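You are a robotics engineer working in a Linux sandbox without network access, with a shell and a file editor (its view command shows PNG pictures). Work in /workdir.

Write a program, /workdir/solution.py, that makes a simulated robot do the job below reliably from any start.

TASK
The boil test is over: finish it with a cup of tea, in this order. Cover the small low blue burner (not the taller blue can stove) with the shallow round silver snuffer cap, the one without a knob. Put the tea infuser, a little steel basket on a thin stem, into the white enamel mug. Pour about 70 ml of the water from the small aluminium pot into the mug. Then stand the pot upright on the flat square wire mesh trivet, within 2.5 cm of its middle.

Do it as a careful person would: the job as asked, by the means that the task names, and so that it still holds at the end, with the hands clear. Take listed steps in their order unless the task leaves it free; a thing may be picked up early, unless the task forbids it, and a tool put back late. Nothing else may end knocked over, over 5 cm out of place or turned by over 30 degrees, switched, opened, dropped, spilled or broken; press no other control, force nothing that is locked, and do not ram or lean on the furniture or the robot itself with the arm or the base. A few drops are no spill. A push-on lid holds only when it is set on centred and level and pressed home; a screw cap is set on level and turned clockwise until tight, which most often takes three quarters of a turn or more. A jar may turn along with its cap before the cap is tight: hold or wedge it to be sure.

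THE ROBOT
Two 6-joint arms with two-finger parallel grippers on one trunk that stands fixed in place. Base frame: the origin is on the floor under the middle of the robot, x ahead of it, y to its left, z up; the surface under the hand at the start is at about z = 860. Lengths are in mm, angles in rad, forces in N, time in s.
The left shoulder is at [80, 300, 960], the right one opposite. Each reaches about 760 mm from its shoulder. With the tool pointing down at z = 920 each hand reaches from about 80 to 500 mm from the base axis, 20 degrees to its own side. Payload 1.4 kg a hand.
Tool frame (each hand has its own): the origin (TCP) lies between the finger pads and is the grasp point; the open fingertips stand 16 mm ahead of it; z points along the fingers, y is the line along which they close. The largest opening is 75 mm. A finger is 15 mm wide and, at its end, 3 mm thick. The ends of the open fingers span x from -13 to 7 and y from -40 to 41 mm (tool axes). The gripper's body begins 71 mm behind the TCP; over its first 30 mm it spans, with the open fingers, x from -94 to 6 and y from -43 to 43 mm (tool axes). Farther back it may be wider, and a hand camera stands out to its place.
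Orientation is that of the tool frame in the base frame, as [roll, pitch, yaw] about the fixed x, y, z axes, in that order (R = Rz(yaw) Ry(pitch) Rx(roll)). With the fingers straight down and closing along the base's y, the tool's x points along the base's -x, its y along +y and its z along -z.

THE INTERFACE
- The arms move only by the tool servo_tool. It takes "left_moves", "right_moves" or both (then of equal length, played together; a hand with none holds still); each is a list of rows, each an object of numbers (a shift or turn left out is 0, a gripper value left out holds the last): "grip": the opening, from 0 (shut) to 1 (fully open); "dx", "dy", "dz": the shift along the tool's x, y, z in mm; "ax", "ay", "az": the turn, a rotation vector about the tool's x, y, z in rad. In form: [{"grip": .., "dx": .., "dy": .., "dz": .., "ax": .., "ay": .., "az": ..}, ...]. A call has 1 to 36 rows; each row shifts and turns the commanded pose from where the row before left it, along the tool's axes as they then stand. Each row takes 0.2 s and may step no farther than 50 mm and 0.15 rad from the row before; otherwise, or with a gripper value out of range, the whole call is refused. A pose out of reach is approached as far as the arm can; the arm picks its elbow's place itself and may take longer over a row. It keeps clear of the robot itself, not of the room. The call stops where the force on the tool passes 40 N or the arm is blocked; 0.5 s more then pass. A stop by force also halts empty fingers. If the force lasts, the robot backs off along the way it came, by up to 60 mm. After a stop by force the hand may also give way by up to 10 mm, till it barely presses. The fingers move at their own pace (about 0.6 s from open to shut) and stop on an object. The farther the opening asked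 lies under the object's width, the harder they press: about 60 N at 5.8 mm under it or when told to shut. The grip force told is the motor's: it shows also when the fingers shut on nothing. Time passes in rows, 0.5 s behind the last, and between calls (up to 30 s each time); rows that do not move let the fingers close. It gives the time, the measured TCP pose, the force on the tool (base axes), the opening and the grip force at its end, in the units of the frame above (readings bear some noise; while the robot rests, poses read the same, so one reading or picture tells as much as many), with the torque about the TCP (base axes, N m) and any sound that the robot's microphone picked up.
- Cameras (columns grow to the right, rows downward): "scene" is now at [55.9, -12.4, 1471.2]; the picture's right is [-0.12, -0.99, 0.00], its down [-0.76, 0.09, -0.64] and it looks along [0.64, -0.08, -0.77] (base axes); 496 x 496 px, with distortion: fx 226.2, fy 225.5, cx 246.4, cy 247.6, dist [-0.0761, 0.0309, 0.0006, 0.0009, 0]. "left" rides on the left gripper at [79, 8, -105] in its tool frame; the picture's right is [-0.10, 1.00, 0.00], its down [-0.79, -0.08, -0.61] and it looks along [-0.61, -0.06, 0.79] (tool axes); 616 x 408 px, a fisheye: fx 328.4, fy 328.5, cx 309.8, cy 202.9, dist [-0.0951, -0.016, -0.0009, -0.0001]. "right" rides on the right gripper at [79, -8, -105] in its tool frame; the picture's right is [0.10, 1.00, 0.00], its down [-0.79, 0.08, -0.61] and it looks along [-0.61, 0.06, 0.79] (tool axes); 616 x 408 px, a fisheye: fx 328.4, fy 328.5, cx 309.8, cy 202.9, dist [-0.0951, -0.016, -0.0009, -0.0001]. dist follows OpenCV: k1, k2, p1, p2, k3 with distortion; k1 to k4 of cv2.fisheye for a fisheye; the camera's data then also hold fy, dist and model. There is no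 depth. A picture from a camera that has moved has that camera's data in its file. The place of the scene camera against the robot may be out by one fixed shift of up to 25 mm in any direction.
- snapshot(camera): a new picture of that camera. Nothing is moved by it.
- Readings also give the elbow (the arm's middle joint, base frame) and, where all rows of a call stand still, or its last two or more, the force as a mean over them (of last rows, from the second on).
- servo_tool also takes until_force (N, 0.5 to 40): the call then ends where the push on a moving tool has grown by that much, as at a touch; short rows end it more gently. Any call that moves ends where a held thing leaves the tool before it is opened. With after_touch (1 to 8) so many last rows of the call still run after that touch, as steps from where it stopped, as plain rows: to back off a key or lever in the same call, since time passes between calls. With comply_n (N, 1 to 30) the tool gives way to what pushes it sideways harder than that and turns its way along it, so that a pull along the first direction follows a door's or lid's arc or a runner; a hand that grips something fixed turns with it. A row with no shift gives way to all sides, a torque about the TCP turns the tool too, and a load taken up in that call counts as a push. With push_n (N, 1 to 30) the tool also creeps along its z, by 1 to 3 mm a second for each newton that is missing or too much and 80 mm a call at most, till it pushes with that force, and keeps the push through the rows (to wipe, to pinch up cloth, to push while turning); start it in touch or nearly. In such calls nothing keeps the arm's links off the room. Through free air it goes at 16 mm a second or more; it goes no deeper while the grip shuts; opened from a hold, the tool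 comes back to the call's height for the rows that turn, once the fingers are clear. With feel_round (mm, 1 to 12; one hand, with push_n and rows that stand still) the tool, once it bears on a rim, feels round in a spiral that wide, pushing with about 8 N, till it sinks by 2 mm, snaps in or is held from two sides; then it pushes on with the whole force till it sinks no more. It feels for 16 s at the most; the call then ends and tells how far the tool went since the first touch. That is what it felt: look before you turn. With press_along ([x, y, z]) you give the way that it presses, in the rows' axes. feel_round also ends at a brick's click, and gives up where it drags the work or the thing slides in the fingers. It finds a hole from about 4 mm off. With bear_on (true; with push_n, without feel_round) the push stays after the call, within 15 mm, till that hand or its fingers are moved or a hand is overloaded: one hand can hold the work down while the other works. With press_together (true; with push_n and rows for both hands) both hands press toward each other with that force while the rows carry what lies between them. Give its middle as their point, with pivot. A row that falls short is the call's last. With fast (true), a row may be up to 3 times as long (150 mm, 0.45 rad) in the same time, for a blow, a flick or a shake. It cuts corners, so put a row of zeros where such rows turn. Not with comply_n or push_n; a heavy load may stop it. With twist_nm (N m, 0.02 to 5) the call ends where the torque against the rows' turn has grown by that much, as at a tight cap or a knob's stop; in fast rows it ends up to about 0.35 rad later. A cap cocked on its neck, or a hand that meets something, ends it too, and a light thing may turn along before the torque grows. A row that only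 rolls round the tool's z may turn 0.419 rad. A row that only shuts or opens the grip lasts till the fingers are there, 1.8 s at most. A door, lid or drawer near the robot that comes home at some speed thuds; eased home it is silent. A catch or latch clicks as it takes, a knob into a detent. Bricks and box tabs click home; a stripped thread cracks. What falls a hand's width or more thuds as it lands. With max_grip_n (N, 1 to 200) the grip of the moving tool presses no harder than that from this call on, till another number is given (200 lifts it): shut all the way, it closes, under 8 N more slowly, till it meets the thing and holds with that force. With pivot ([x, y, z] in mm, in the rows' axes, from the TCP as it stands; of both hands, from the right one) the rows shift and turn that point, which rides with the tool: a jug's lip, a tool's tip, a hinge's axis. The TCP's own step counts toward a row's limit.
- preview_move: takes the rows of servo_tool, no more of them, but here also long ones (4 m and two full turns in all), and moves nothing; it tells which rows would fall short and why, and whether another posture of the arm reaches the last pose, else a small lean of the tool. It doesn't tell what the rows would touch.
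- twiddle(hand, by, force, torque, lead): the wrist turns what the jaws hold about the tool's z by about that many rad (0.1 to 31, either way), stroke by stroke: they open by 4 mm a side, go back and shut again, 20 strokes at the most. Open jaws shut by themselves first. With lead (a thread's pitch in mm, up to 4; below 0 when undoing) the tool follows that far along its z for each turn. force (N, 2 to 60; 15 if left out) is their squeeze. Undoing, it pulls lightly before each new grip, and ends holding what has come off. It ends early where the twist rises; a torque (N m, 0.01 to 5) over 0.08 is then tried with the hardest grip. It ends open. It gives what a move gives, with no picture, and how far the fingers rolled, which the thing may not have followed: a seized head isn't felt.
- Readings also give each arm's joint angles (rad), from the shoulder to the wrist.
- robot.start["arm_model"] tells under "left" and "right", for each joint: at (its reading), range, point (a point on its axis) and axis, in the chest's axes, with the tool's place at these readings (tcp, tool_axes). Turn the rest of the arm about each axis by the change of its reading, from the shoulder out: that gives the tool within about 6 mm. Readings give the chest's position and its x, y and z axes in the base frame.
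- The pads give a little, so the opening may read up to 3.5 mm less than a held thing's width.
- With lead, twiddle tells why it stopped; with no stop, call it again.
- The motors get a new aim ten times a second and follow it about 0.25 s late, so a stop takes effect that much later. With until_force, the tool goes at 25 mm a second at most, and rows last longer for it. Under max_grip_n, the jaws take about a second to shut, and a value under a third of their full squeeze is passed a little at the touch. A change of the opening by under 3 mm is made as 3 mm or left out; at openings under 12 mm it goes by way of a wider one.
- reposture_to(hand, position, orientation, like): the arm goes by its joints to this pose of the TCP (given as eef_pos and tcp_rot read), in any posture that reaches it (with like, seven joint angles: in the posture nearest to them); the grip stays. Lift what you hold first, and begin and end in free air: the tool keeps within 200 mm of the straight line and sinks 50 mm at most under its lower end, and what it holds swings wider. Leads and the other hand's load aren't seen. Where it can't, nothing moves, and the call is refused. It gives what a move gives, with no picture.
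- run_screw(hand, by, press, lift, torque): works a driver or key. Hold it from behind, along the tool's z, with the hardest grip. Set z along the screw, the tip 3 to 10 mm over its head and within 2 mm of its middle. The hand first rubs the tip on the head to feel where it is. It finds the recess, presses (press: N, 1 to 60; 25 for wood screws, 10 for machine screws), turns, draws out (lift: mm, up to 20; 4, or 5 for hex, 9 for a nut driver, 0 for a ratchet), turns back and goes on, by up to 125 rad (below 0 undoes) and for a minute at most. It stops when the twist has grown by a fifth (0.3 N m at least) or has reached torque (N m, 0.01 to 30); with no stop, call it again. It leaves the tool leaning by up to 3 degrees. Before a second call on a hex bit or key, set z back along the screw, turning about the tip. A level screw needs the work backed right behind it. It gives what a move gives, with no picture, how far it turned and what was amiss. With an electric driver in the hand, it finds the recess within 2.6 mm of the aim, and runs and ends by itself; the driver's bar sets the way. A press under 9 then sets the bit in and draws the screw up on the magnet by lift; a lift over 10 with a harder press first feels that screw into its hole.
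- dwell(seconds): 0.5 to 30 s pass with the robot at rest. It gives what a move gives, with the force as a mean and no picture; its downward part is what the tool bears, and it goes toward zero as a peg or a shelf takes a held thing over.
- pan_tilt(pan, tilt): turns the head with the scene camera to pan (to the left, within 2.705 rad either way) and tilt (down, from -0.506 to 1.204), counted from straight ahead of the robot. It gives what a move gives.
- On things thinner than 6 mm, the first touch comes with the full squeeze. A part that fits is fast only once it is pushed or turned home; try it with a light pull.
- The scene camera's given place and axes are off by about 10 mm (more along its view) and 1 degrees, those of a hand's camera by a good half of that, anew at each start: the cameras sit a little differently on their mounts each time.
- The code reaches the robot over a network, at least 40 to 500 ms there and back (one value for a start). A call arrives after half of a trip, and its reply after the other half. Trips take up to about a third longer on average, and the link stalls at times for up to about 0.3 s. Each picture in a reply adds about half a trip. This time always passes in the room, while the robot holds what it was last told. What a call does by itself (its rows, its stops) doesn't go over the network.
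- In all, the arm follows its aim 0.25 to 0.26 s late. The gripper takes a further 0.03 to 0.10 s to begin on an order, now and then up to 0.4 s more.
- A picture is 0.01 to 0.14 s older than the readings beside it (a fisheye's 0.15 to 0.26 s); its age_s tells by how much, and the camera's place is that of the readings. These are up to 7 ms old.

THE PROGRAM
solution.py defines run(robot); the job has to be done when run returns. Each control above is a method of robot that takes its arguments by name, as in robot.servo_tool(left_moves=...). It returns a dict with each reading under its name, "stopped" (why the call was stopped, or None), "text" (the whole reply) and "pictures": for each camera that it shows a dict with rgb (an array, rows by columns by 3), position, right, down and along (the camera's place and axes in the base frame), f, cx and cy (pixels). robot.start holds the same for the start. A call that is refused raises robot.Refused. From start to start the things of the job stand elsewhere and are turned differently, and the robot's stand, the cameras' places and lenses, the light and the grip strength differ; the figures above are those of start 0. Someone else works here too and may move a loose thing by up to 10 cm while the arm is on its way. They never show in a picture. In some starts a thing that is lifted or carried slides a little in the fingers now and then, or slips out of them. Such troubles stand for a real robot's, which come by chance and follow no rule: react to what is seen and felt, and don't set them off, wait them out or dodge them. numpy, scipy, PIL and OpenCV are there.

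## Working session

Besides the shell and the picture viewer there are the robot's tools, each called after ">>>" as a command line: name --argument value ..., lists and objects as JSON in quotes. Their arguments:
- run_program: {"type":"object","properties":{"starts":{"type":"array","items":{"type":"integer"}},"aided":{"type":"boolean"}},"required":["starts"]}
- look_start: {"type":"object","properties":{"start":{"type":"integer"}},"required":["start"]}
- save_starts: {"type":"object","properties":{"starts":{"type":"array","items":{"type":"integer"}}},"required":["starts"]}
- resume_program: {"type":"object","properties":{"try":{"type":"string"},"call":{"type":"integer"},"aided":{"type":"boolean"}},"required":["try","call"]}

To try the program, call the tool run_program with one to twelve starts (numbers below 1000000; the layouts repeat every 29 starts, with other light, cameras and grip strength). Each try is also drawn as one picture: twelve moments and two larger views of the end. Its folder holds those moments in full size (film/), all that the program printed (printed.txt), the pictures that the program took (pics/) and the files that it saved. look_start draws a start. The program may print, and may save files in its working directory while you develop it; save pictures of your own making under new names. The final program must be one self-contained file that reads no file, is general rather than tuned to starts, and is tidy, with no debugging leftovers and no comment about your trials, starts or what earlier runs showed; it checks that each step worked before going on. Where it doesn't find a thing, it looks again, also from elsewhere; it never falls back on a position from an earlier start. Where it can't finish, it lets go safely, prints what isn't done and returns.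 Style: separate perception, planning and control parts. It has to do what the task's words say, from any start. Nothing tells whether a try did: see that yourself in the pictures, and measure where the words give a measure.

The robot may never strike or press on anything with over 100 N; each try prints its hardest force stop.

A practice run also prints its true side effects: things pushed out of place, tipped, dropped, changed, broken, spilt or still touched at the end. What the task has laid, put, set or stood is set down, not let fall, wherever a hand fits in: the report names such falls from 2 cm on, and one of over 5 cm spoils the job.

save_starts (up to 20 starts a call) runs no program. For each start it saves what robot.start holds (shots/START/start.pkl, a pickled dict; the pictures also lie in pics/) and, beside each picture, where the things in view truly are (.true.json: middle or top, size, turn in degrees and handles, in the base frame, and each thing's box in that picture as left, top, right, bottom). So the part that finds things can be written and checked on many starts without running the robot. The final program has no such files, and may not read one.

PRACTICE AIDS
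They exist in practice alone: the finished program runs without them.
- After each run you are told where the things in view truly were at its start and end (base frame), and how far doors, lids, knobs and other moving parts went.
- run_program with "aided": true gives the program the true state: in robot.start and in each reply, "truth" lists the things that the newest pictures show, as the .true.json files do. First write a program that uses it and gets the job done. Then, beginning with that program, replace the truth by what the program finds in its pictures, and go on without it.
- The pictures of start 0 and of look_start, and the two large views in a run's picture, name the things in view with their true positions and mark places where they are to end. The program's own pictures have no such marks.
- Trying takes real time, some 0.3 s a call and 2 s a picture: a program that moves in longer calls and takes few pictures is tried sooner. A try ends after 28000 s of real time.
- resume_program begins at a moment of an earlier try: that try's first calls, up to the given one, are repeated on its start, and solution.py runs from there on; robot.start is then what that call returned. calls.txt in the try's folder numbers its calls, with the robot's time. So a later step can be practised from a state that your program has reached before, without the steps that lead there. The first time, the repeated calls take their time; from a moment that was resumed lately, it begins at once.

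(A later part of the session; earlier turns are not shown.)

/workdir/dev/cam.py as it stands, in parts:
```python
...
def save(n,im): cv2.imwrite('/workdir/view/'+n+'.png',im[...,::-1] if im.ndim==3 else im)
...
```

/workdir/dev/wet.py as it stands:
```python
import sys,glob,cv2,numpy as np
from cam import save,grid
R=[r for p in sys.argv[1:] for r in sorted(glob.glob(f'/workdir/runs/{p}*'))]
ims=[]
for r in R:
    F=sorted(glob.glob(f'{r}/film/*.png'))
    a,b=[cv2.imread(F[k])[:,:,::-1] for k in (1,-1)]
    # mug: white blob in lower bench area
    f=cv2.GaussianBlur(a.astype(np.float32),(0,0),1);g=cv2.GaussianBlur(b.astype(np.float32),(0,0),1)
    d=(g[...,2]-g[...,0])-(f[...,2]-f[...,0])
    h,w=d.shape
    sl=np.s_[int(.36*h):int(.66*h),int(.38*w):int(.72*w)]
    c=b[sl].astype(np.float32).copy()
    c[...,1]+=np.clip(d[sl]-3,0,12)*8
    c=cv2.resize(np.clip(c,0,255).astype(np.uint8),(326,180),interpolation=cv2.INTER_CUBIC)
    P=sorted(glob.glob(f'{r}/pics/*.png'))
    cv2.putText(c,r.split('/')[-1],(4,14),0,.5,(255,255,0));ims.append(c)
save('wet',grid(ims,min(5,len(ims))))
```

>>> run_program --starts '[217,218,219,220]'

```text
start 217: the program ran to its end; ended at 459 s after 214 calls; force stops 0; side effects: none; picture: runs/077_start217/film.png
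truly, at the start (base frame, mm): silver snuffer cap middle [605.0, 100.0, 871.0], turned -156.0 degrees; small blue burner middle [606.0, -8.0, 873.0], turned -84.0 degrees; steel tea infuser middle [482.0, 40.0, 912.0], turned 85.0 degrees; enamel mug middle [388.0, -198.0, 900.0], turned 31.0 degrees; aluminium pot middle [683.0, -88.0, 891.0], turned -88.0 degrees; mesh trivet top top [495.0, -20.0, 862.0], turned -90.0 degrees; scale power button middle [669.0, -232.0, 876.0], slid to -0.0 (shut 0.0, open 2.0); black digital scale middle [736.0, -257.0, 869.0], turned -74.0 degrees; white bottle cap middle [740.0, -395.0, 867.0], turned -90.0 degrees; green long lighter middle [619.0, 413.0, 870.0], turned -86.0 degrees; square mesh trivet middle [495.0, -20.0, 861.0], turned -90.0 degrees; teaspoon middle [605.0, -550.0, 867.0], turned -87.0 degrees; aluminium heat sheet middle [694.0, -20.0, 861.0], turned -90.0 degrees; aluminium pot lid middle [745.0, 355.0, 870.0], turned -90.0 degrees; dark weighing dish middle [853.0, -231.0, 875.0], turned -90.0 degrees; grey stopwatch middle [735.0, 450.0, 868.0], turned -102.0 degrees
truly, at the end (base frame, mm): silver snuffer cap middle [605.0, -8.0, 879.0], turned -174.0 degrees; small blue burner middle [606.0, -8.0, 873.0], turned -84.0 degrees; steel tea infuser middle [360.0, -210.0, 916.0], turned 63.0 degrees; enamel mug middle [388.0, -198.0, 900.0], turned 31.0 degrees; aluminium pot middle [500.0, -20.0, 891.0], turned -73.0 degrees; mesh trivet top top [495.0, -20.0, 862.0], turned -90.0 degrees; green long lighter middle [619.0, 413.0, 870.0], turned -86.0 degrees; teaspoon middle [605.0, -550.0, 867.0], turned -87.0 degrees
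truly, parts that move: scale power button slides from 0 (shut) to 2 (open) mm: -0 at the start, -0 to -0 on the way, -0 at the end; thermometer power button slides from 0 (shut) to 2 (open) mm: -0 at the start, -0 to -0 on the way, -0 at the end; scale tare button slides from 0 (shut) to 2 (open) mm: -0 at the start, -0 to -0 on the way, -0 at the end; lighter trigger slides from 0 (shut) to 3 (open) mm: -0 at the start, -0 to -0 on the way, -0 at the end; stopwatch start button slides from 0 (shut) to 2 (open) mm: -0 at the start, -0 to -0 on the way, -0 at the end; stopwatch reset button slides from 0 (shut) to 2 (open) mm: -0 at the start, -0 to -0 on the way, -0 at the end
Done, with about 69 ml in the mug

start 218: the program ran to its end; ended at 490 s after 240 calls; force stops 0; side effects: none; picture: runs/077_start218/film.png
truly, at the start (base frame, mm): silver snuffer cap middle [611.0, 130.0, 871.0], turned -5.0 degrees; small blue burner middle [608.0, 26.0, 873.0], turned -170.0 degrees; steel tea infuser middle [439.0, 204.0, 912.0], turned 114.0 degrees; enamel mug middle [449.0, -183.0, 900.0], turned -1.0 degrees; aluminium pot middle [684.0, -92.0, 891.0], turned -123.0 degrees; mesh trivet top top [495.0, -20.0, 862.0], turned -90.0 degrees; green long lighter middle [619.0, 413.0, 870.0], turned -86.0 degrees; scale power button middle [669.0, -232.0, 876.0], slid to -0.0 (shut 0.0, open 2.0); square mesh trivet middle [495.0, -20.0, 861.0], turned -90.0 degrees; scale tare button middle [693.0, -315.0, 876.0], slid to -0.0 (shut 0.0, open 2.0); black digital scale middle [736.0, -257.0, 869.0], turned -74.0 degrees; teaspoon middle [605.0, -550.0, 867.0], turned -87.0 degrees; stopwatch start button middle [717.0, 442.0, 878.0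], slid to -0.0 (shut 0.0, open 2.0); aluminium pot lid middle [745.0, 355.0, 870.0], turned -90.0 degrees; white bottle cap middle [740.0, -395.0, 867.0], turned -90.0 degrees; stopwatch reset button middle [722.0, 465.0, 878.0], slid to -0.0 (shut 0.0, open 2.0)
truly, at the end (base frame, mm): silver snuffer cap middle [608.0, 27.0, 879.0], turned 25.0 degrees; small blue burner middle [608.0, 26.0, 873.0], turned -170.0 degrees; steel tea infuser middle [425.0, -186.0, 916.0], turned 79.0 degrees; enamel mug middle [449.0, -183.0, 900.0], turned -1.0 degrees; aluminium pot middle [501.0, -22.0, 891.0], turned -100.0 degrees; mesh trivet top top [495.0, -20.0, 862.0], turned -90.0 degrees; lighter trigger middle [617.0, 440.0, 881.0], slid to -0.0 (shut 0.0, open 3.0); green long lighter middle [619.0, 413.0, 870.0], turned -86.0 degrees; teaspoon middle [605.0, -550.0, 867.0], turned -87.0 degrees
truly, parts that move: scale power button slides from 0 (shut) to 2 (open) mm: -0 at the start, -0 to -0 on the way, -0 at the end; scale tare button slides from 0 (shut) to 2 (open) mm: -0 at the start, -0 to -0 on the way, -0 at the end; stopwatch start button slides from 0 (shut) to 2 (open) mm: -0 at the start, -0 to -0 on the way, -0 at the end; stopwatch reset button slides from 0 (shut) to 2 (open) mm: -0 at the start, -0 to -0 on the way, -0 at the end; lighter trigger slides from 0 (shut) to 3 (open) mm: -0 at the start, -0 to -0 on the way, -0 at the end
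Trying again: the snuffer cap isn't where it was
Done, with about 74 ml in the mug

start 219: the program ran to its end; ended at 536 s after 251 calls; force stops 0; side effects: none; picture: runs/077_start219/film.png
truly, at the start (base frame, mm): silver snuffer cap middle [649.0, 166.0, 871.0], turned 80.0 degrees; small blue burner middle [615.0, 61.0, 873.0], turned -170.0 degrees; steel tea infuser middle [549.0, 176.0, 912.0], turned 80.0 degrees; enamel mug middle [367.0, -210.0, 900.0], turned -156.0 degrees; aluminium pot middle [704.0, -54.0, 891.0], turned 56.0 degrees; mesh trivet top top [495.0, 30.0, 862.0], turned -90.0 degrees; scale tare button middle [693.0, -265.0, 876.0], slid to -0.0 (shut 0.0, open 2.0); scale power button middle [669.0, -182.0, 876.0], slid to -0.0 (shut 0.0, open 2.0); teaspoon middle [605.0, -500.0, 867.0], turned -87.0 degrees; white bottle cap middle [740.0, -345.0, 867.0], turned -90.0 degrees; black digital scale middle [736.0, -207.0, 869.0], turned -74.0 degrees; square mesh trivet middle [495.0, 30.0, 861.0], turned -90.0 degrees; lighter trigger middle [617.0, 490.0, 881.0], slid to -0.0 (shut 0.0, open 3.0); green long lighter middle [619.0, 463.0, 870.0], turned -86.0 degrees; aluminium pot lid middle [745.0, 405.0, 870.0], turned -90.0 degrees; dark weighing dish middle [853.0, -181.0, 875.0], turned -90.0 degrees
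truly, at the end (base frame, mm): silver snuffer cap middle [614.0, 60.0, 879.0], turned 69.0 degrees; small blue burner middle [615.0, 61.0, 873.0], turned -170.0 degrees; steel tea infuser middle [366.0, -209.0, 916.0], turned 27.0 degrees; enamel mug middle [367.0, -210.0, 900.0], turned -156.0 degrees; aluminium pot middle [493.0, 31.0, 891.0], turned 77.0 degrees; mesh trivet top top [495.0, 30.0, 862.0], turned -90.0 degrees; teaspoon middle [605.0, -500.0, 867.0], turned -87.0 degrees; green long lighter middle [619.0, 463.0, 870.0], turned -86.0 degrees
truly, parts that move: scale tare button slides from 0 (shut) to 2 (open) mm: -0 at the start, -0 to -0 on the way, -0 at the end; scale power button slides from 0 (shut) to 2 (open) mm: -0 at the start, -0 to -0 on the way, -0 at the end; lighter trigger slides from 0 (shut) to 3 (open) mm: -0 at the start, -0 to -0 on the way, -0 at the end; stopwatch start button slides from 0 (shut) to 2 (open) mm: -0 at the start, -0 to -0 on the way, -0 at the end; stopwatch reset button slides from 0 (shut) to 2 (open) mm: -0 at the start, -0 to -0 on the way, -0 at the end
Done, with about 65 ml in the mug

start 220: the program ran to its end; ended at 611 s after 314 calls; force stops 0; side effects: none; picture: runs/077_start220/film.png
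truly, at the start (base frame, mm): silver snuffer cap middle [632.0, 180.0, 871.0], turned 20.0 degrees; small blue burner middle [619.0, 71.0, 873.0], turned 68.0 degrees; steel tea infuser middle [484.0, 238.0, 912.0], turned 171.0 degrees; enamel mug middle [436.0, -175.0, 900.0], turned 162.0 degrees; aluminium pot middle [727.0, 8.0, 891.0], turned 74.0 degrees; mesh trivet top top [495.0, 80.0, 862.0], turned -90.0 degrees; teaspoon middle [605.0, -450.0, 867.0], turned -87.0 degrees; square mesh trivet middle [495.0, 80.0, 861.0], turned -90.0 degrees; scale tare button middle [693.0, -215.0, 876.0], slid to -0.0 (shut 0.0, open 2.0); scale power button middle [669.0, -132.0, 876.0], slid to -0.0 (shut 0.0, open 2.0); white bottle cap middle [740.0, -295.0, 867.0], turned -90.0 degrees; black digital scale middle [736.0, -157.0, 869.0], turned -74.0 degrees; lighter trigger middle [617.0, 540.0, 881.0], slid to -0.0 (shut 0.0, open 3.0); sponge middle [640.0, -615.0, 876.0]; green long lighter middle [619.0, 513.0, 870.0], turned -86.0 degrees; aluminium heat sheet middle [694.0, 80.0, 861.0], turned -90.0 degrees
truly, at the end (base frame, mm): silver snuffer cap middle [620.0, 70.0, 879.0], turned 4.0 degrees; small blue burner middle [619.0, 71.0, 873.0], turned 68.0 degrees; steel tea infuser middle [436.0, -183.0, 916.0], turned 127.0 degrees; enamel mug middle [436.0, -175.0, 900.0], turned 162.0 degrees; aluminium pot middle [493.0, 83.0, 891.0], turned 76.0 degrees; teaspoon middle [605.0, -450.0, 867.0], turned -87.0 degrees; green long lighter middle [619.0, 513.0, 870.0], turned -86.0 degrees; sponge middle [640.0, -615.0, 876.0]; square mesh trivet middle [495.0, 80.0, 861.0], turned -90.0 degrees
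truly, parts that move: scale tare button slides from 0 (shut) to 2 (open) mm: -0 at the start, -0 to -0 on the way, -0 at the end; scale power button slides from 0 (shut) to 2 (open) mm: -0 at the start, -0 to -0 on the way, -0 at the end; lighter trigger slides from 0 (shut) to 3 (open) mm: -0 at the start, -0 to -0 on the way, -0 at the end; stopwatch start button slides from 0 (shut) to 2 (open) mm: -0 at the start, -0 to -0 on the way, -0 at the end
Trying again: the snuffer cap isn't where it was
Trying again: the right arm stopped: stopped in row 25 (right hand): the held thing left the tool; the commanded pose is now the measured one
Done, with about 70 ml in the mug
```

```bash
cd /workdir/dev; python3 wet.py 075 076 077; python3 - <<'E'
from PIL import Image, ImageDraw
import glob
fs=sorted(glob.glob('/workdir/runs/077_start220/pics/*.png'))[16:]
n=8
W=Image.new('RGB',(231*n,153*((len(fs)+n-1)//n)))
for i,f in enumerate(fs):
    im=Image.open(f).convert('RGB').resize((231,153),Image.LANCZOS).rotate(180); ImageDraw.Draw(im).text((4,4),f.split('/')[-1][:5],fill='yellow')
    W.paste(im,(231*(i%n),153*(i//n)))
W.save('/workdir/view/b.png')
E
```

```text
(no output)
```

View /workdir/view/b.png

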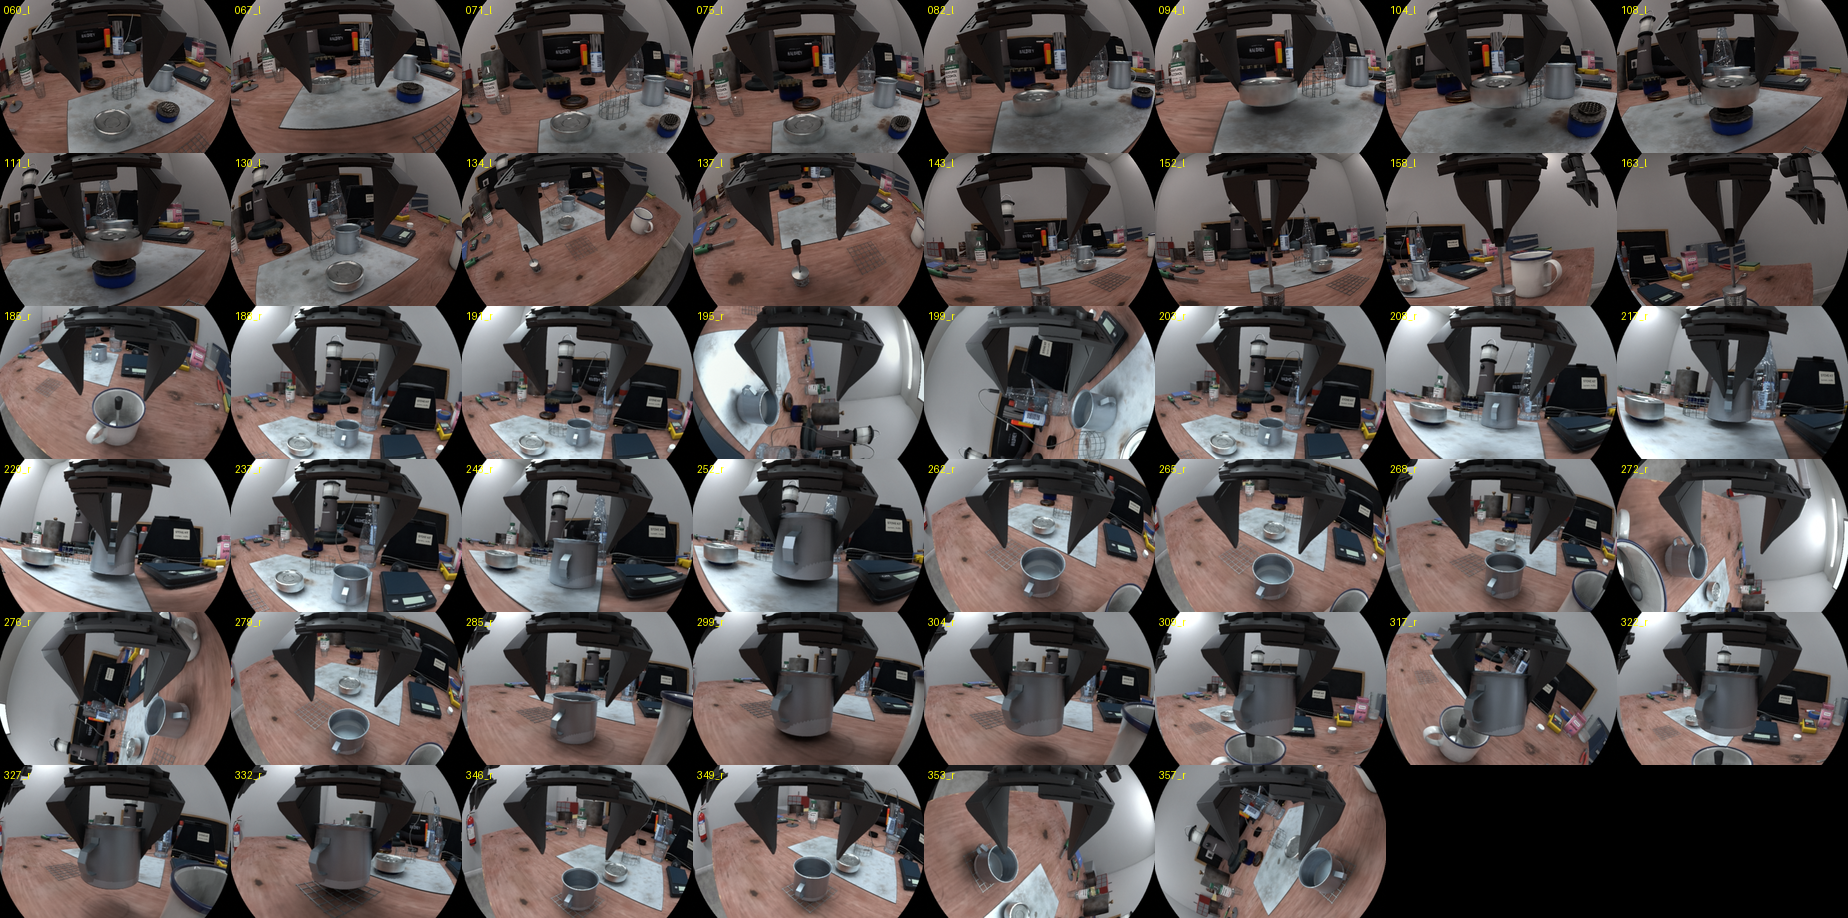

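View /workdir/view/wet.png

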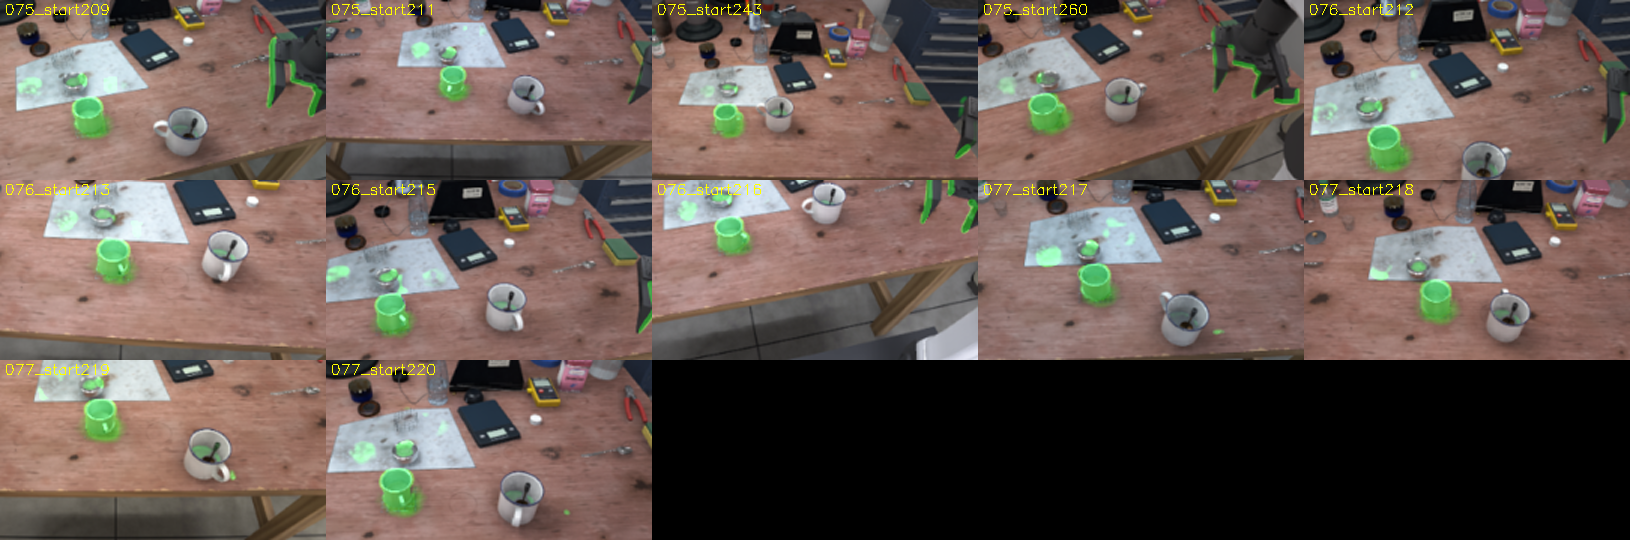

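>>> run_program --starts '[221,223,225,226]'

```text
start 221: the program ran to its end; ended at 521 s after 266 calls; force stops 0; side effects: none; picture: runs/078_start221/film.png
truly, at the start (base frame, mm): silver snuffer cap middle [722.0, 185.0, 871.0], turned -174.0 degrees; small blue burner middle [673.0, 79.0, 873.0], turned 167.0 degrees; steel tea infuser middle [602.0, 106.0, 912.0], turned 148.0 degrees; enamel mug middle [560.0, -246.0, 900.0], turned -11.0 degrees; aluminium pot middle [670.0, -31.0, 891.0], turned -125.0 degrees; mesh trivet top top [545.0, 30.0, 862.0], turned -90.0 degrees; square mesh trivet middle [545.0, 30.0, 861.0], turned -90.0 degrees; lighter trigger middle [667.0, 490.0, 881.0], slid to -0.0 (shut 0.0, open 3.0); green long lighter middle [669.0, 463.0, 870.0], turned -86.0 degrees; teaspoon middle [655.0, -500.0, 867.0], turned -87.0 degrees; scale power button middle [719.0, -182.0, 876.0], slid to -0.0 (shut 0.0, open 2.0); scale tare button middle [743.0, -265.0, 876.0], slid to -0.0 (shut 0.0, open 2.0); white bottle cap middle [790.0, -345.0, 867.0], turned -90.0 degrees; black digital scale middle [786.0, -207.0, 869.0], turned -74.0 degrees; aluminium pot lid middle [795.0, 405.0, 870.0], turned -90.0 degrees; stopwatch start button middle [767.0, 492.0, 878.0], slid to -0.0 (shut 0.0, open 2.0)
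truly, at the end (base frame, mm): silver snuffer cap middle [671.0, 79.0, 879.0], turned 176.0 degrees; small blue burner middle [673.0, 79.0, 873.0], turned 167.0 degrees; steel tea infuser middle [530.0, -246.0, 916.0], turned 90.0 degrees; enamel mug middle [560.0, -246.0, 900.0], turned -11.0 degrees; aluminium pot middle [550.0, 28.0, 891.0], turned -114.0 degrees; mesh trivet top top [545.0, 30.0, 862.0], turned -90.0 degrees; teaspoon middle [655.0, -500.0, 867.0], turned -87.0 degrees; green long lighter middle [669.0, 463.0, 870.0], turned -86.0 degrees
truly, parts that move: lighter trigger slides from 0 (shut) to 3 (open) mm: -0 at the start, -0 to -0 on the way, -0 at the end; scale power button slides from 0 (shut) to 2 (open) mm: -0 at the start, -0 to -0 on the way, -0 at the end; scale tare button slides from 0 (shut) to 2 (open) mm: -0 at the start, -0 to -0 on the way, -0 at the end; stopwatch start button slides from 0 (shut) to 2 (open) mm: -0 at the start, -0 to -0 on the way, -0 at the end; thermometer unit button slides from 0 (shut) to 2 (open) mm: -0 at the start, -0 to -0 on the way, -0 at the end; thermometer power button slides from 0 (shut) to 2 (open) mm: -0 at the start, -0 to -0 on the way, -0 at the end
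Done, with about 69 ml in the mug

start 223: the program ran to its end; ended at 639 s after 287 calls; force stops 0; side effects: none; picture: runs/078_start223/film.png
truly, at the start (base frame, mm): silver snuffer cap middle [710.0, 168.0, 871.0], turned 115.0 degrees; small blue burner middle [696.0, 71.0, 873.0], turned 174.0 degrees; steel tea infuser middle [473.0, 160.0, 912.0], turned 150.0 degrees; enamel mug middle [550.0, -205.0, 900.0], turned -154.0 degrees; aluminium pot middle [697.0, -47.0, 891.0], turned 178.0 degrees; mesh trivet top top [545.0, 30.0, 862.0], turned -90.0 degrees; square mesh trivet middle [545.0, 30.0, 861.0], turned -90.0 degrees; green long lighter middle [669.0, 463.0, 870.0], turned -86.0 degrees; teaspoon middle [655.0, -500.0, 867.0], turned -87.0 degrees; scale power button middle [719.0, -182.0, 876.0], slid to -0.0 (shut 0.0, open 2.0); scale tare button middle [743.0, -265.0, 876.0], slid to -0.0 (shut 0.0, open 2.0); white bottle cap middle [790.0, -345.0, 867.0], turned -90.0 degrees; black digital scale middle [786.0, -207.0, 869.0], turned -74.0 degrees; aluminium pot lid middle [795.0, 405.0, 870.0], turned -90.0 degrees; stopwatch start button middle [767.0, 492.0, 878.0], slid to -0.0 (shut 0.0, open 2.0); aluminium heat sheet middle [744.0, 30.0, 861.0], turned -90.0 degrees
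truly, at the end (base frame, mm): silver snuffer cap middle [695.0, 72.0, 879.0], turned 107.0 degrees; small blue burner middle [696.0, 71.0, 873.0], turned 174.0 degrees; steel tea infuser middle [557.0, -200.0, 916.0], turned 114.0 degrees; enamel mug middle [550.0, -205.0, 900.0], turned -154.0 degrees; aluminium pot middle [549.0, 27.0, 891.0], turned -132.0 degrees; mesh trivet top top [545.0, 30.0, 862.0], turned -90.0 degrees; teaspoon middle [655.0, -500.0, 867.0], turned -87.0 degrees; lighter trigger middle [667.0, 490.0, 881.0], slid to -0.0 (shut 0.0, open 3.0); green long lighter middle [669.0, 463.0, 870.0], turned -86.0 degrees
truly, parts that move: scale power button slides from 0 (shut) to 2 (open) mm: -0 at the start, -0 to -0 on the way, -0 at the end; scale tare button slides from 0 (shut) to 2 (open) mm: -0 at the start, -0 to -0 on the way, -0 at the end; stopwatch start button slides from 0 (shut) to 2 (open) mm: -0 at the start, -0 to -0 on the way, -0 at the end; stopwatch reset button slides from 0 (shut) to 2 (open) mm: -0 at the start, -0 to -0 on the way, -0 at the end; lighter trigger slides from 0 (shut) to 3 (open) mm: -0 at the start, -0 to -0 on the way, -0 at the end
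Done, with about 71 ml in the mug

start 225: the program ran to its end; ended at 446 s after 225 calls; force stops 0; side effects: none; picture: runs/078_start225/film.png
truly, at the start (base frame, mm): silver snuffer cap middle [654.0, 182.0, 871.0], turned 54.0 degrees; small blue burner middle [642.0, 92.0, 873.0], turned -96.0 degrees; steel tea infuser middle [481.0, 157.0, 912.0], turned 77.0 degrees; enamel mug middle [421.0, -77.0, 900.0], turned 78.0 degrees; aluminium pot middle [669.0, -54.0, 891.0], turned -23.0 degrees; mesh trivet top top [495.0, 30.0, 862.0], turned -90.0 degrees; square mesh trivet middle [495.0, 30.0, 861.0], turned -90.0 degrees; scale power button middle [669.0, -182.0, 876.0], slid to -0.0 (shut 0.0, open 2.0); scale tare button middle [693.0, -265.0, 876.0], slid to -0.0 (shut 0.0, open 2.0); green long lighter middle [619.0, 463.0, 870.0], turned -86.0 degrees; teaspoon middle [605.0, -500.0, 867.0], turned -87.0 degrees; white bottle cap middle [740.0, -345.0, 867.0], turned -90.0 degrees; black digital scale middle [736.0, -207.0, 869.0], turned -74.0 degrees; aluminium pot lid middle [745.0, 405.0, 870.0], turned -90.0 degrees; stopwatch start button middle [717.0, 492.0, 878.0], slid to -0.0 (shut 0.0, open 2.0); aluminium heat sheet middle [694.0, 30.0, 861.0], turned -90.0 degrees
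truly, at the end (base frame, mm): silver snuffer cap middle [641.0, 92.0, 879.0], turned 46.0 degrees; small blue burner middle [642.0, 92.0, 873.0], turned -96.0 degrees; steel tea infuser middle [409.0, -82.0, 916.0], turned 48.0 degrees; enamel mug middle [421.0, -77.0, 900.0], turned 78.0 degrees; aluminium pot middle [502.0, 33.0, 891.0], turned -64.0 degrees; mesh trivet top top [495.0, 30.0, 862.0], turned -90.0 degrees; teaspoon middle [605.0, -500.0, 867.0], turned -87.0 degrees; green long lighter middle [619.0, 463.0, 870.0], turned -86.0 degrees
truly, parts that move: scale power button slides from 0 (shut) to 2 (open) mm: -0 at the start, -0 to -0 on the way, -0 at the end; scale tare button slides from 0 (shut) to 2 (open) mm: -0 at the start, -0 to -0 on the way, -0 at the end; stopwatch start button slides from 0 (shut) to 2 (open) mm: -0 at the start, -0 to -0 on the way, -0 at the end; lighter trigger slides from 0 (shut) to 3 (open) mm: -0 at the start, -0 to -0 on the way, -0 at the end; stopwatch reset button slides from 0 (shut) to 2 (open) mm: -0 at the start, -0 to -0 on the way, -0 at the end
Done, with about 71 ml in the mug

start 226: the program ran to its end; ended at 472 s after 217 calls; force stops 0; side effects: none; picture: runs/078_start226/film.png
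truly, at the start (base frame, mm): silver snuffer cap middle [607.0, 115.0, 871.0], turned -50.0 degrees; small blue burner middle [650.0, -5.0, 873.0], turned -90.0 degrees; steel tea infuser middle [418.0, 184.0, 912.0], turned -64.0 degrees; enamel mug middle [471.0, -236.0, 900.0], turned 56.0 degrees; aluminium pot middle [649.0, -100.0, 891.0], turned 48.0 degrees; mesh trivet top top [495.0, -20.0, 862.0], turned -90.0 degrees; green long lighter middle [619.0, 413.0, 870.0], turned -86.0 degrees; square mesh trivet middle [495.0, -20.0, 861.0], turned -90.0 degrees; stopwatch start button middle [717.0, 442.0, 878.0], slid to -0.0 (shut 0.0, open 2.0); aluminium pot lid middle [745.0, 355.0, 870.0], turned -90.0 degrees; stopwatch reset button middle [722.0, 465.0, 878.0], slid to -0.0 (shut 0.0, open 2.0); scale power button middle [669.0, -232.0, 876.0], slid to -0.0 (shut 0.0, open 2.0); grey stopwatch middle [735.0, 450.0, 868.0], turned -102.0 degrees; scale tare button middle [693.0, -315.0, 876.0], slid to -0.0 (shut 0.0, open 2.0); small measuring cup middle [795.0, 255.0, 880.0], turned -70.0 degrees; teaspoon middle [605.0, -550.0, 867.0], turned -87.0 degrees
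truly, at the end (base frame, mm): silver snuffer cap middle [652.0, -4.0, 879.0], turned -68.0 degrees; small blue burner middle [650.0, -5.0, 873.0], turned -90.0 degrees; steel tea infuser middle [450.0, -247.0, 916.0], turned -110.0 degrees; enamel mug middle [471.0, -236.0, 900.0], turned 56.0 degrees; aluminium pot middle [493.0, -16.0, 891.0], turned 72.0 degrees; mesh trivet top top [495.0, -20.0, 862.0], turned -90.0 degrees; lighter trigger middle [617.0, 440.0, 881.0], slid to -0.0 (shut 0.0, open 3.0); green long lighter middle [619.0, 413.0, 870.0], turned -86.0 degrees; teaspoon middle [605.0, -550.0, 867.0], turned -87.0 degrees; scale power button middle [669.0, -232.0, 876.0], slid to -0.0 (shut 0.0, open 2.0)
truly, parts that move: stopwatch start button slides from 0 (shut) to 2 (open) mm: -0 at the start, -0 to -0 on the way, -0 at the end; stopwatch reset button slides from 0 (shut) to 2 (open) mm: -0 at the start, -0 to -0 on the way, -0 at the end; scale power button slides from 0 (shut) to 2 (open) mm: -0 at the start, -0 to -0 on the way, -0 at the end; scale tare button slides from 0 (shut) to 2 (open) mm: -0 at the start, -0 to -0 on the way, -0 at the end; lighter trigger slides from 0 (shut) to 3 (open) mm: -0 at the start, -0 to -0 on the way, -0 at the end
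Done, with about 67 ml in the mug
```

>>> run_program --starts '[228,229,230,233]'

```text
start 228: the program ran to its end; ended at 544 s after 260 calls; force stops 0; side effects: none; picture: runs/079_start228/film.png
truly, at the start (base frame, mm): silver snuffer cap middle [680.0, 168.0, 871.0], turned -71.0 degrees; small blue burner middle [687.0, 82.0, 873.0], turned -114.0 degrees; steel tea infuser middle [485.0, 232.0, 912.0], turned 49.0 degrees; enamel mug middle [558.0, -264.0, 900.0], turned -4.0 degrees; aluminium pot middle [694.0, -59.0, 891.0], turned 92.0 degrees; mesh trivet top top [545.0, 30.0, 862.0], turned -90.0 degrees; teaspoon middle [655.0, -500.0, 867.0], turned -87.0 degrees; scale power button middle [719.0, -182.0, 876.0], slid to -0.0 (shut 0.0, open 2.0); scale tare button middle [743.0, -265.0, 876.0], slid to -0.0 (shut 0.0, open 2.0); square mesh trivet middle [545.0, 30.0, 861.0], turned -90.0 degrees; white bottle cap middle [790.0, -345.0, 867.0], turned -90.0 degrees; black digital scale middle [786.0, -207.0, 869.0], turned -74.0 degrees; lighter trigger middle [667.0, 490.0, 881.0], slid to -0.0 (shut 0.0, open 3.0); green long lighter middle [669.0, 463.0, 870.0], turned -86.0 degrees
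truly, at the end (base frame, mm): silver snuffer cap middle [687.0, 82.0, 879.0], turned -83.0 degrees; small blue burner middle [687.0, 82.0, 873.0], turned -114.0 degrees; steel tea infuser middle [529.0, -265.0, 916.0], turned -22.0 degrees; enamel mug middle [558.0, -264.0, 900.0], turned -5.0 degrees; aluminium pot middle [541.0, 27.0, 891.0], turned 106.0 degrees; mesh trivet top top [545.0, 30.0, 862.0], turned -90.0 degrees; teaspoon middle [655.0, -500.0, 867.0], turned -87.0 degrees; green long lighter middle [669.0, 463.0, 870.0], turned -86.0 degrees
truly, parts that move: scale power button slides from 0 (shut) to 2 (open) mm: -0 at the start, -0 to -0 on the way, -0 at the end; scale tare button slides from 0 (shut) to 2 (open) mm: -0 at the start, -0 to -0 on the way, -0 at the end; lighter trigger slides from 0 (shut) to 3 (open) mm: -0 at the start, -0 to -0 on the way, -0 at the end; stopwatch start button slides from 0 (shut) to 2 (open) mm: -0 at the start, -0 to -0 on the way, -0 at the end; stopwatch reset button slides from 0 (shut) to 2 (open) mm: -0 at the start, -0 to -0 on the way, -0 at the end
Done, with about 70 ml in the mug

start 229: the program ran to its end; ended at 562 s after 219 calls; force stops 0; side effects: none; picture: runs/079_start229/film.png
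truly, at the start (base frame, mm): silver snuffer cap middle [723.0, 130.0, 871.0], turned 88.0 degrees; small blue burner middle [632.0, 7.0, 873.0], turned -175.0 degrees; steel tea infuser middle [379.0, 132.0, 912.0], turned -29.0 degrees; enamel mug middle [480.0, -259.0, 900.0], turned 172.0 degrees; aluminium pot middle [655.0, -96.0, 891.0], turned -88.0 degrees; mesh trivet top top [495.0, -20.0, 862.0], turned -90.0 degrees; green long lighter middle [619.0, 413.0, 870.0], turned -86.0 degrees; square mesh trivet middle [495.0, -20.0, 861.0], turned -90.0 degrees; stopwatch start button middle [717.0, 442.0, 878.0], slid to -0.0 (shut 0.0, open 2.0); aluminium pot lid middle [745.0, 355.0, 870.0], turned -90.0 degrees; stopwatch reset button middle [722.0, 465.0, 878.0], slid to -0.0 (shut 0.0, open 2.0); scale power button middle [669.0, -232.0, 876.0], slid to -0.0 (shut 0.0, open 2.0); grey stopwatch middle [735.0, 450.0, 868.0], turned -102.0 degrees; scale tare button middle [693.0, -315.0, 876.0], slid to -0.0 (shut 0.0, open 2.0); small measuring cup middle [795.0, 255.0, 880.0], turned -70.0 degrees; teaspoon middle [605.0, -550.0, 867.0], turned -87.0 degrees
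truly, at the end (base frame, mm): silver snuffer cap middle [631.0, 7.0, 879.0], turned 75.0 degrees; small blue burner middle [632.0, 7.0, 873.0], turned -175.0 degrees; steel tea infuser middle [480.0, -261.0, 916.0], turned -78.0 degrees; enamel mug middle [480.0, -259.0, 900.0], turned 172.0 degrees; aluminium pot middle [507.0, -17.0, 891.0], turned -70.0 degrees; mesh trivet top top [494.0, -20.0, 862.0], turned -90.0 degrees; lighter trigger middle [617.0, 440.0, 881.0], slid to -0.0 (shut 0.0, open 3.0); green long lighter middle [619.0, 413.0, 870.0], turned -86.0 degrees; teaspoon middle [605.0, -550.0, 867.0], turned -87.0 degrees
truly, parts that move: stopwatch start button slides from 0 (shut) to 2 (open) mm: -0 at the start, -0 to -0 on the way, -0 at the end; stopwatch reset button slides from 0 (shut) to 2 (open) mm: -0 at the start, -0 to -0 on the way, -0 at the end; scale power button slides from 0 (shut) to 2 (open) mm: -0 at the start, -0 to -0 on the way, -0 at the end; scale tare button slides from 0 (shut) to 2 (open) mm: -0 at the start, -0 to -0 on the way, -0 at the end; lighter trigger slides from 0 (shut) to 3 (open) mm: -0 at the start, -0 to -0 on the way, -0 at the end
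Done, with about 64 ml in the mug

start 230: the program ran to its end; ended at 460 s after 228 calls; force stops 0; side effects: none; picture: runs/079_start230/film.png
truly, at the start (base frame, mm): silver snuffer cap middle [617.0, 129.0, 871.0], turned 48.0 degrees; small blue burner middle [650.0, 45.0, 873.0], turned -90.0 degrees; steel tea infuser middle [375.0, 66.0, 912.0], turned 130.0 degrees; enamel mug middle [381.0, -209.0, 900.0], turned 178.0 degrees; aluminium pot middle [667.0, -52.0, 891.0], turned -138.0 degrees; mesh trivet top top [495.0, 30.0, 862.0], turned -90.0 degrees; scale tare button middle [693.0, -265.0, 876.0], slid to -0.0 (shut 0.0, open 2.0); scale power button middle [669.0, -182.0, 876.0], slid to -0.0 (shut 0.0, open 2.0); white bottle cap middle [740.0, -345.0, 867.0], turned -90.0 degrees; teaspoon middle [605.0, -500.0, 867.0], turned -87.0 degrees; black digital scale middle [736.0, -207.0, 869.0], turned -74.0 degrees; square mesh trivet middle [495.0, 30.0, 861.0], turned -90.0 degrees; lighter trigger middle [617.0, 490.0, 881.0], slid to -0.0 (shut 0.0, open 3.0); green long lighter middle [619.0, 463.0, 870.0], turned -86.0 degrees; thermometer power button middle [847.0, -385.0, 888.0], slid to -0.0 (shut 0.0, open 2.0); aluminium pot lid middle [745.0, 405.0, 870.0], turned -90.0 degrees
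truly, at the end (base frame, mm): silver snuffer cap middle [650.0, 44.0, 879.0], turned 31.0 degrees; small blue burner middle [650.0, 45.0, 873.0], turned -90.0 degrees; steel tea infuser middle [386.0, -214.0, 916.0], turned 95.0 degrees; enamel mug middle [381.0, -209.0, 900.0], turned 178.0 degrees; aluminium pot middle [502.0, 29.0, 891.0], turned -118.0 degrees; mesh trivet top top [495.0, 30.0, 862.0], turned -90.0 degrees; teaspoon middle [605.0, -500.0, 867.0], turned -87.0 degrees; green long lighter middle [619.0, 463.0, 870.0], turned -86.0 degrees
truly, parts that move: scale tare button slides from 0 (shut) to 2 (open) mm: -0 at the start, -0 to -0 on the way, -0 at the end; scale power button slides from 0 (shut) to 2 (open) mm: -0 at the start, -0 to -0 on the way, -0 at the end; lighter trigger slides from 0 (shut) to 3 (open) mm: -0 at the start, -0 to -0 on the way, -0 at the end; thermometer power button slides from 0 (shut) to 2 (open) mm: -0 at the start, -0 to -0 on the way, -0 at the end; thermometer unit button slides from 0 (shut) to 2 (open) mm: -0 at the start, -0 to -0 on the way, -0 at the end; stopwatch start button slides from 0 (shut) to 2 (open) mm: -0 at the start, -0 to -0 on the way, -0 at the end; stopwatch reset button slides from 0 (shut) to 2 (open) mm: -0 at the start, -0 to -0 on the way, -0 at the end
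Done, with about 71 ml in the mug

start 233: the program ran to its end; ended at 609 s after 303 calls; force stops 0; side effects: none; picture: runs/079_start233/film.png
truly, at the start (base frame, mm): silver snuffer cap middle [622.0, 147.0, 871.0], turned -111.0 degrees; small blue burner middle [626.0, 8.0, 873.0], turned -140.0 degrees; steel tea infuser middle [540.0, 152.0, 912.0], turned -136.0 degrees; enamel mug middle [556.0, -243.0, 900.0], turned 116.0 degrees; aluminium pot middle [757.0, -48.0, 891.0], turned 93.0 degrees; mesh trivet top top [495.0, 30.0, 862.0], turned -90.0 degrees; square mesh trivet middle [495.0, 30.0, 861.0], turned -90.0 degrees; lighter trigger middle [617.0, 490.0, 881.0], slid to -0.0 (shut 0.0, open 3.0); scale power button middle [669.0, -182.0, 876.0], slid to -0.0 (shut 0.0, open 2.0); scale tare button middle [693.0, -265.0, 876.0], slid to -0.0 (shut 0.0, open 2.0); green long lighter middle [619.0, 463.0, 870.0], turned -86.0 degrees; teaspoon middle [605.0, -500.0, 867.0], turned -87.0 degrees; white bottle cap middle [740.0, -345.0, 867.0], turned -90.0 degrees; black digital scale middle [736.0, -207.0, 869.0], turned -74.0 degrees; aluminium pot lid middle [745.0, 405.0, 870.0], turned -90.0 degrees; stopwatch start button middle [717.0, 492.0, 878.0], slid to -0.0 (shut 0.0, open 2.0)
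truly, at the end (base frame, mm): silver snuffer cap middle [627.0, 10.0, 879.0], turned -123.0 degrees; small blue burner middle [626.0, 8.0, 873.0], turned -140.0 degrees; steel tea infuser middle [548.0, -261.0, 916.0], turned 163.0 degrees; enamel mug middle [556.0, -243.0, 900.0], turned 116.0 degrees; aluminium pot middle [491.0, 30.0, 891.0], turned 96.0 degrees; mesh trivet top top [495.0, 30.0, 862.0], turned -90.0 degrees; lighter trigger middle [617.0, 490.0, 881.0], slid to -0.0 (shut 0.0, open 3.0); teaspoon middle [605.0, -500.0, 867.0], turned -87.0 degrees; green long lighter middle [619.0, 463.0, 870.0], turned -86.0 degrees; sponge middle [640.0, -665.0, 876.0]
truly, parts that move: lighter trigger slides from 0 (shut) to 3 (open) mm: -0 at the start, -0 to -0 on the way, -0 at the end; scale power button slides from 0 (shut) to 2 (open) mm: -0 at the start, -0 to -0 on the way, -0 at the end; scale tare button slides from 0 (shut) to 2 (open) mm: -0 at the start, -0 to -0 on the way, -0 at the end; stopwatch start button slides from 0 (shut) to 2 (open) mm: -0 at the start, -0 to -0 on the way, -0 at the end; stopwatch reset button slides from 0 (shut) to 2 (open) mm: -0 at the start, -0 to -0 on the way, -0 at the end; thermometer power button slides from 0 (shut) to 2 (open) mm: -0 at the start, -0 to -0 on the way, -0 at the end; thermometer unit button slides from 0 (shut) to 2 (open) mm: -0 at the start, -0 to -0 on the way, -0 at the end
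Done, with about 66 ml in the mug
```

```bash
cd /workdir; cmp solution.py dev/old/final_074.py && echo unchanged; grep -n "open(\|pickle\|truth\|DEV" solution.py; grep -n "^import\|^from" solution.py; cd dev; python3 wet.py 078 079
```

```text
unchanged
5:from copy import copy
6:from dataclasses import dataclass
7:from functools import lru_cache
8:from itertools import islice, product
10:import cv2
11:import numpy as np
12:from scipy.linalg import block_diag
13:from scipy.ndimage import gaussian_filter1d, maximum_filter1d
14:from scipy.optimize import brentq
15:from scipy.spatial.transform import Rotation
```

View /workdir/view/wet.png

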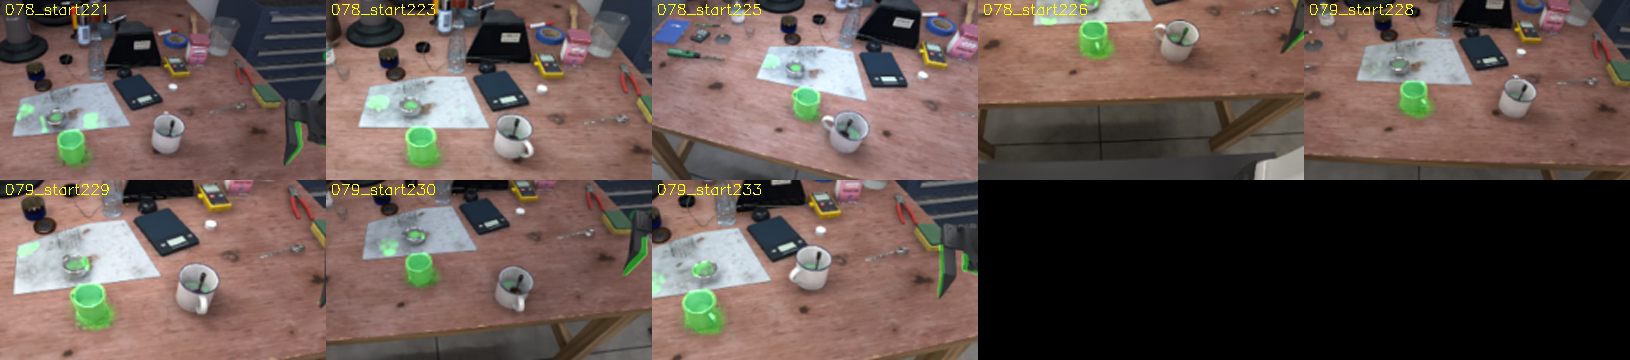

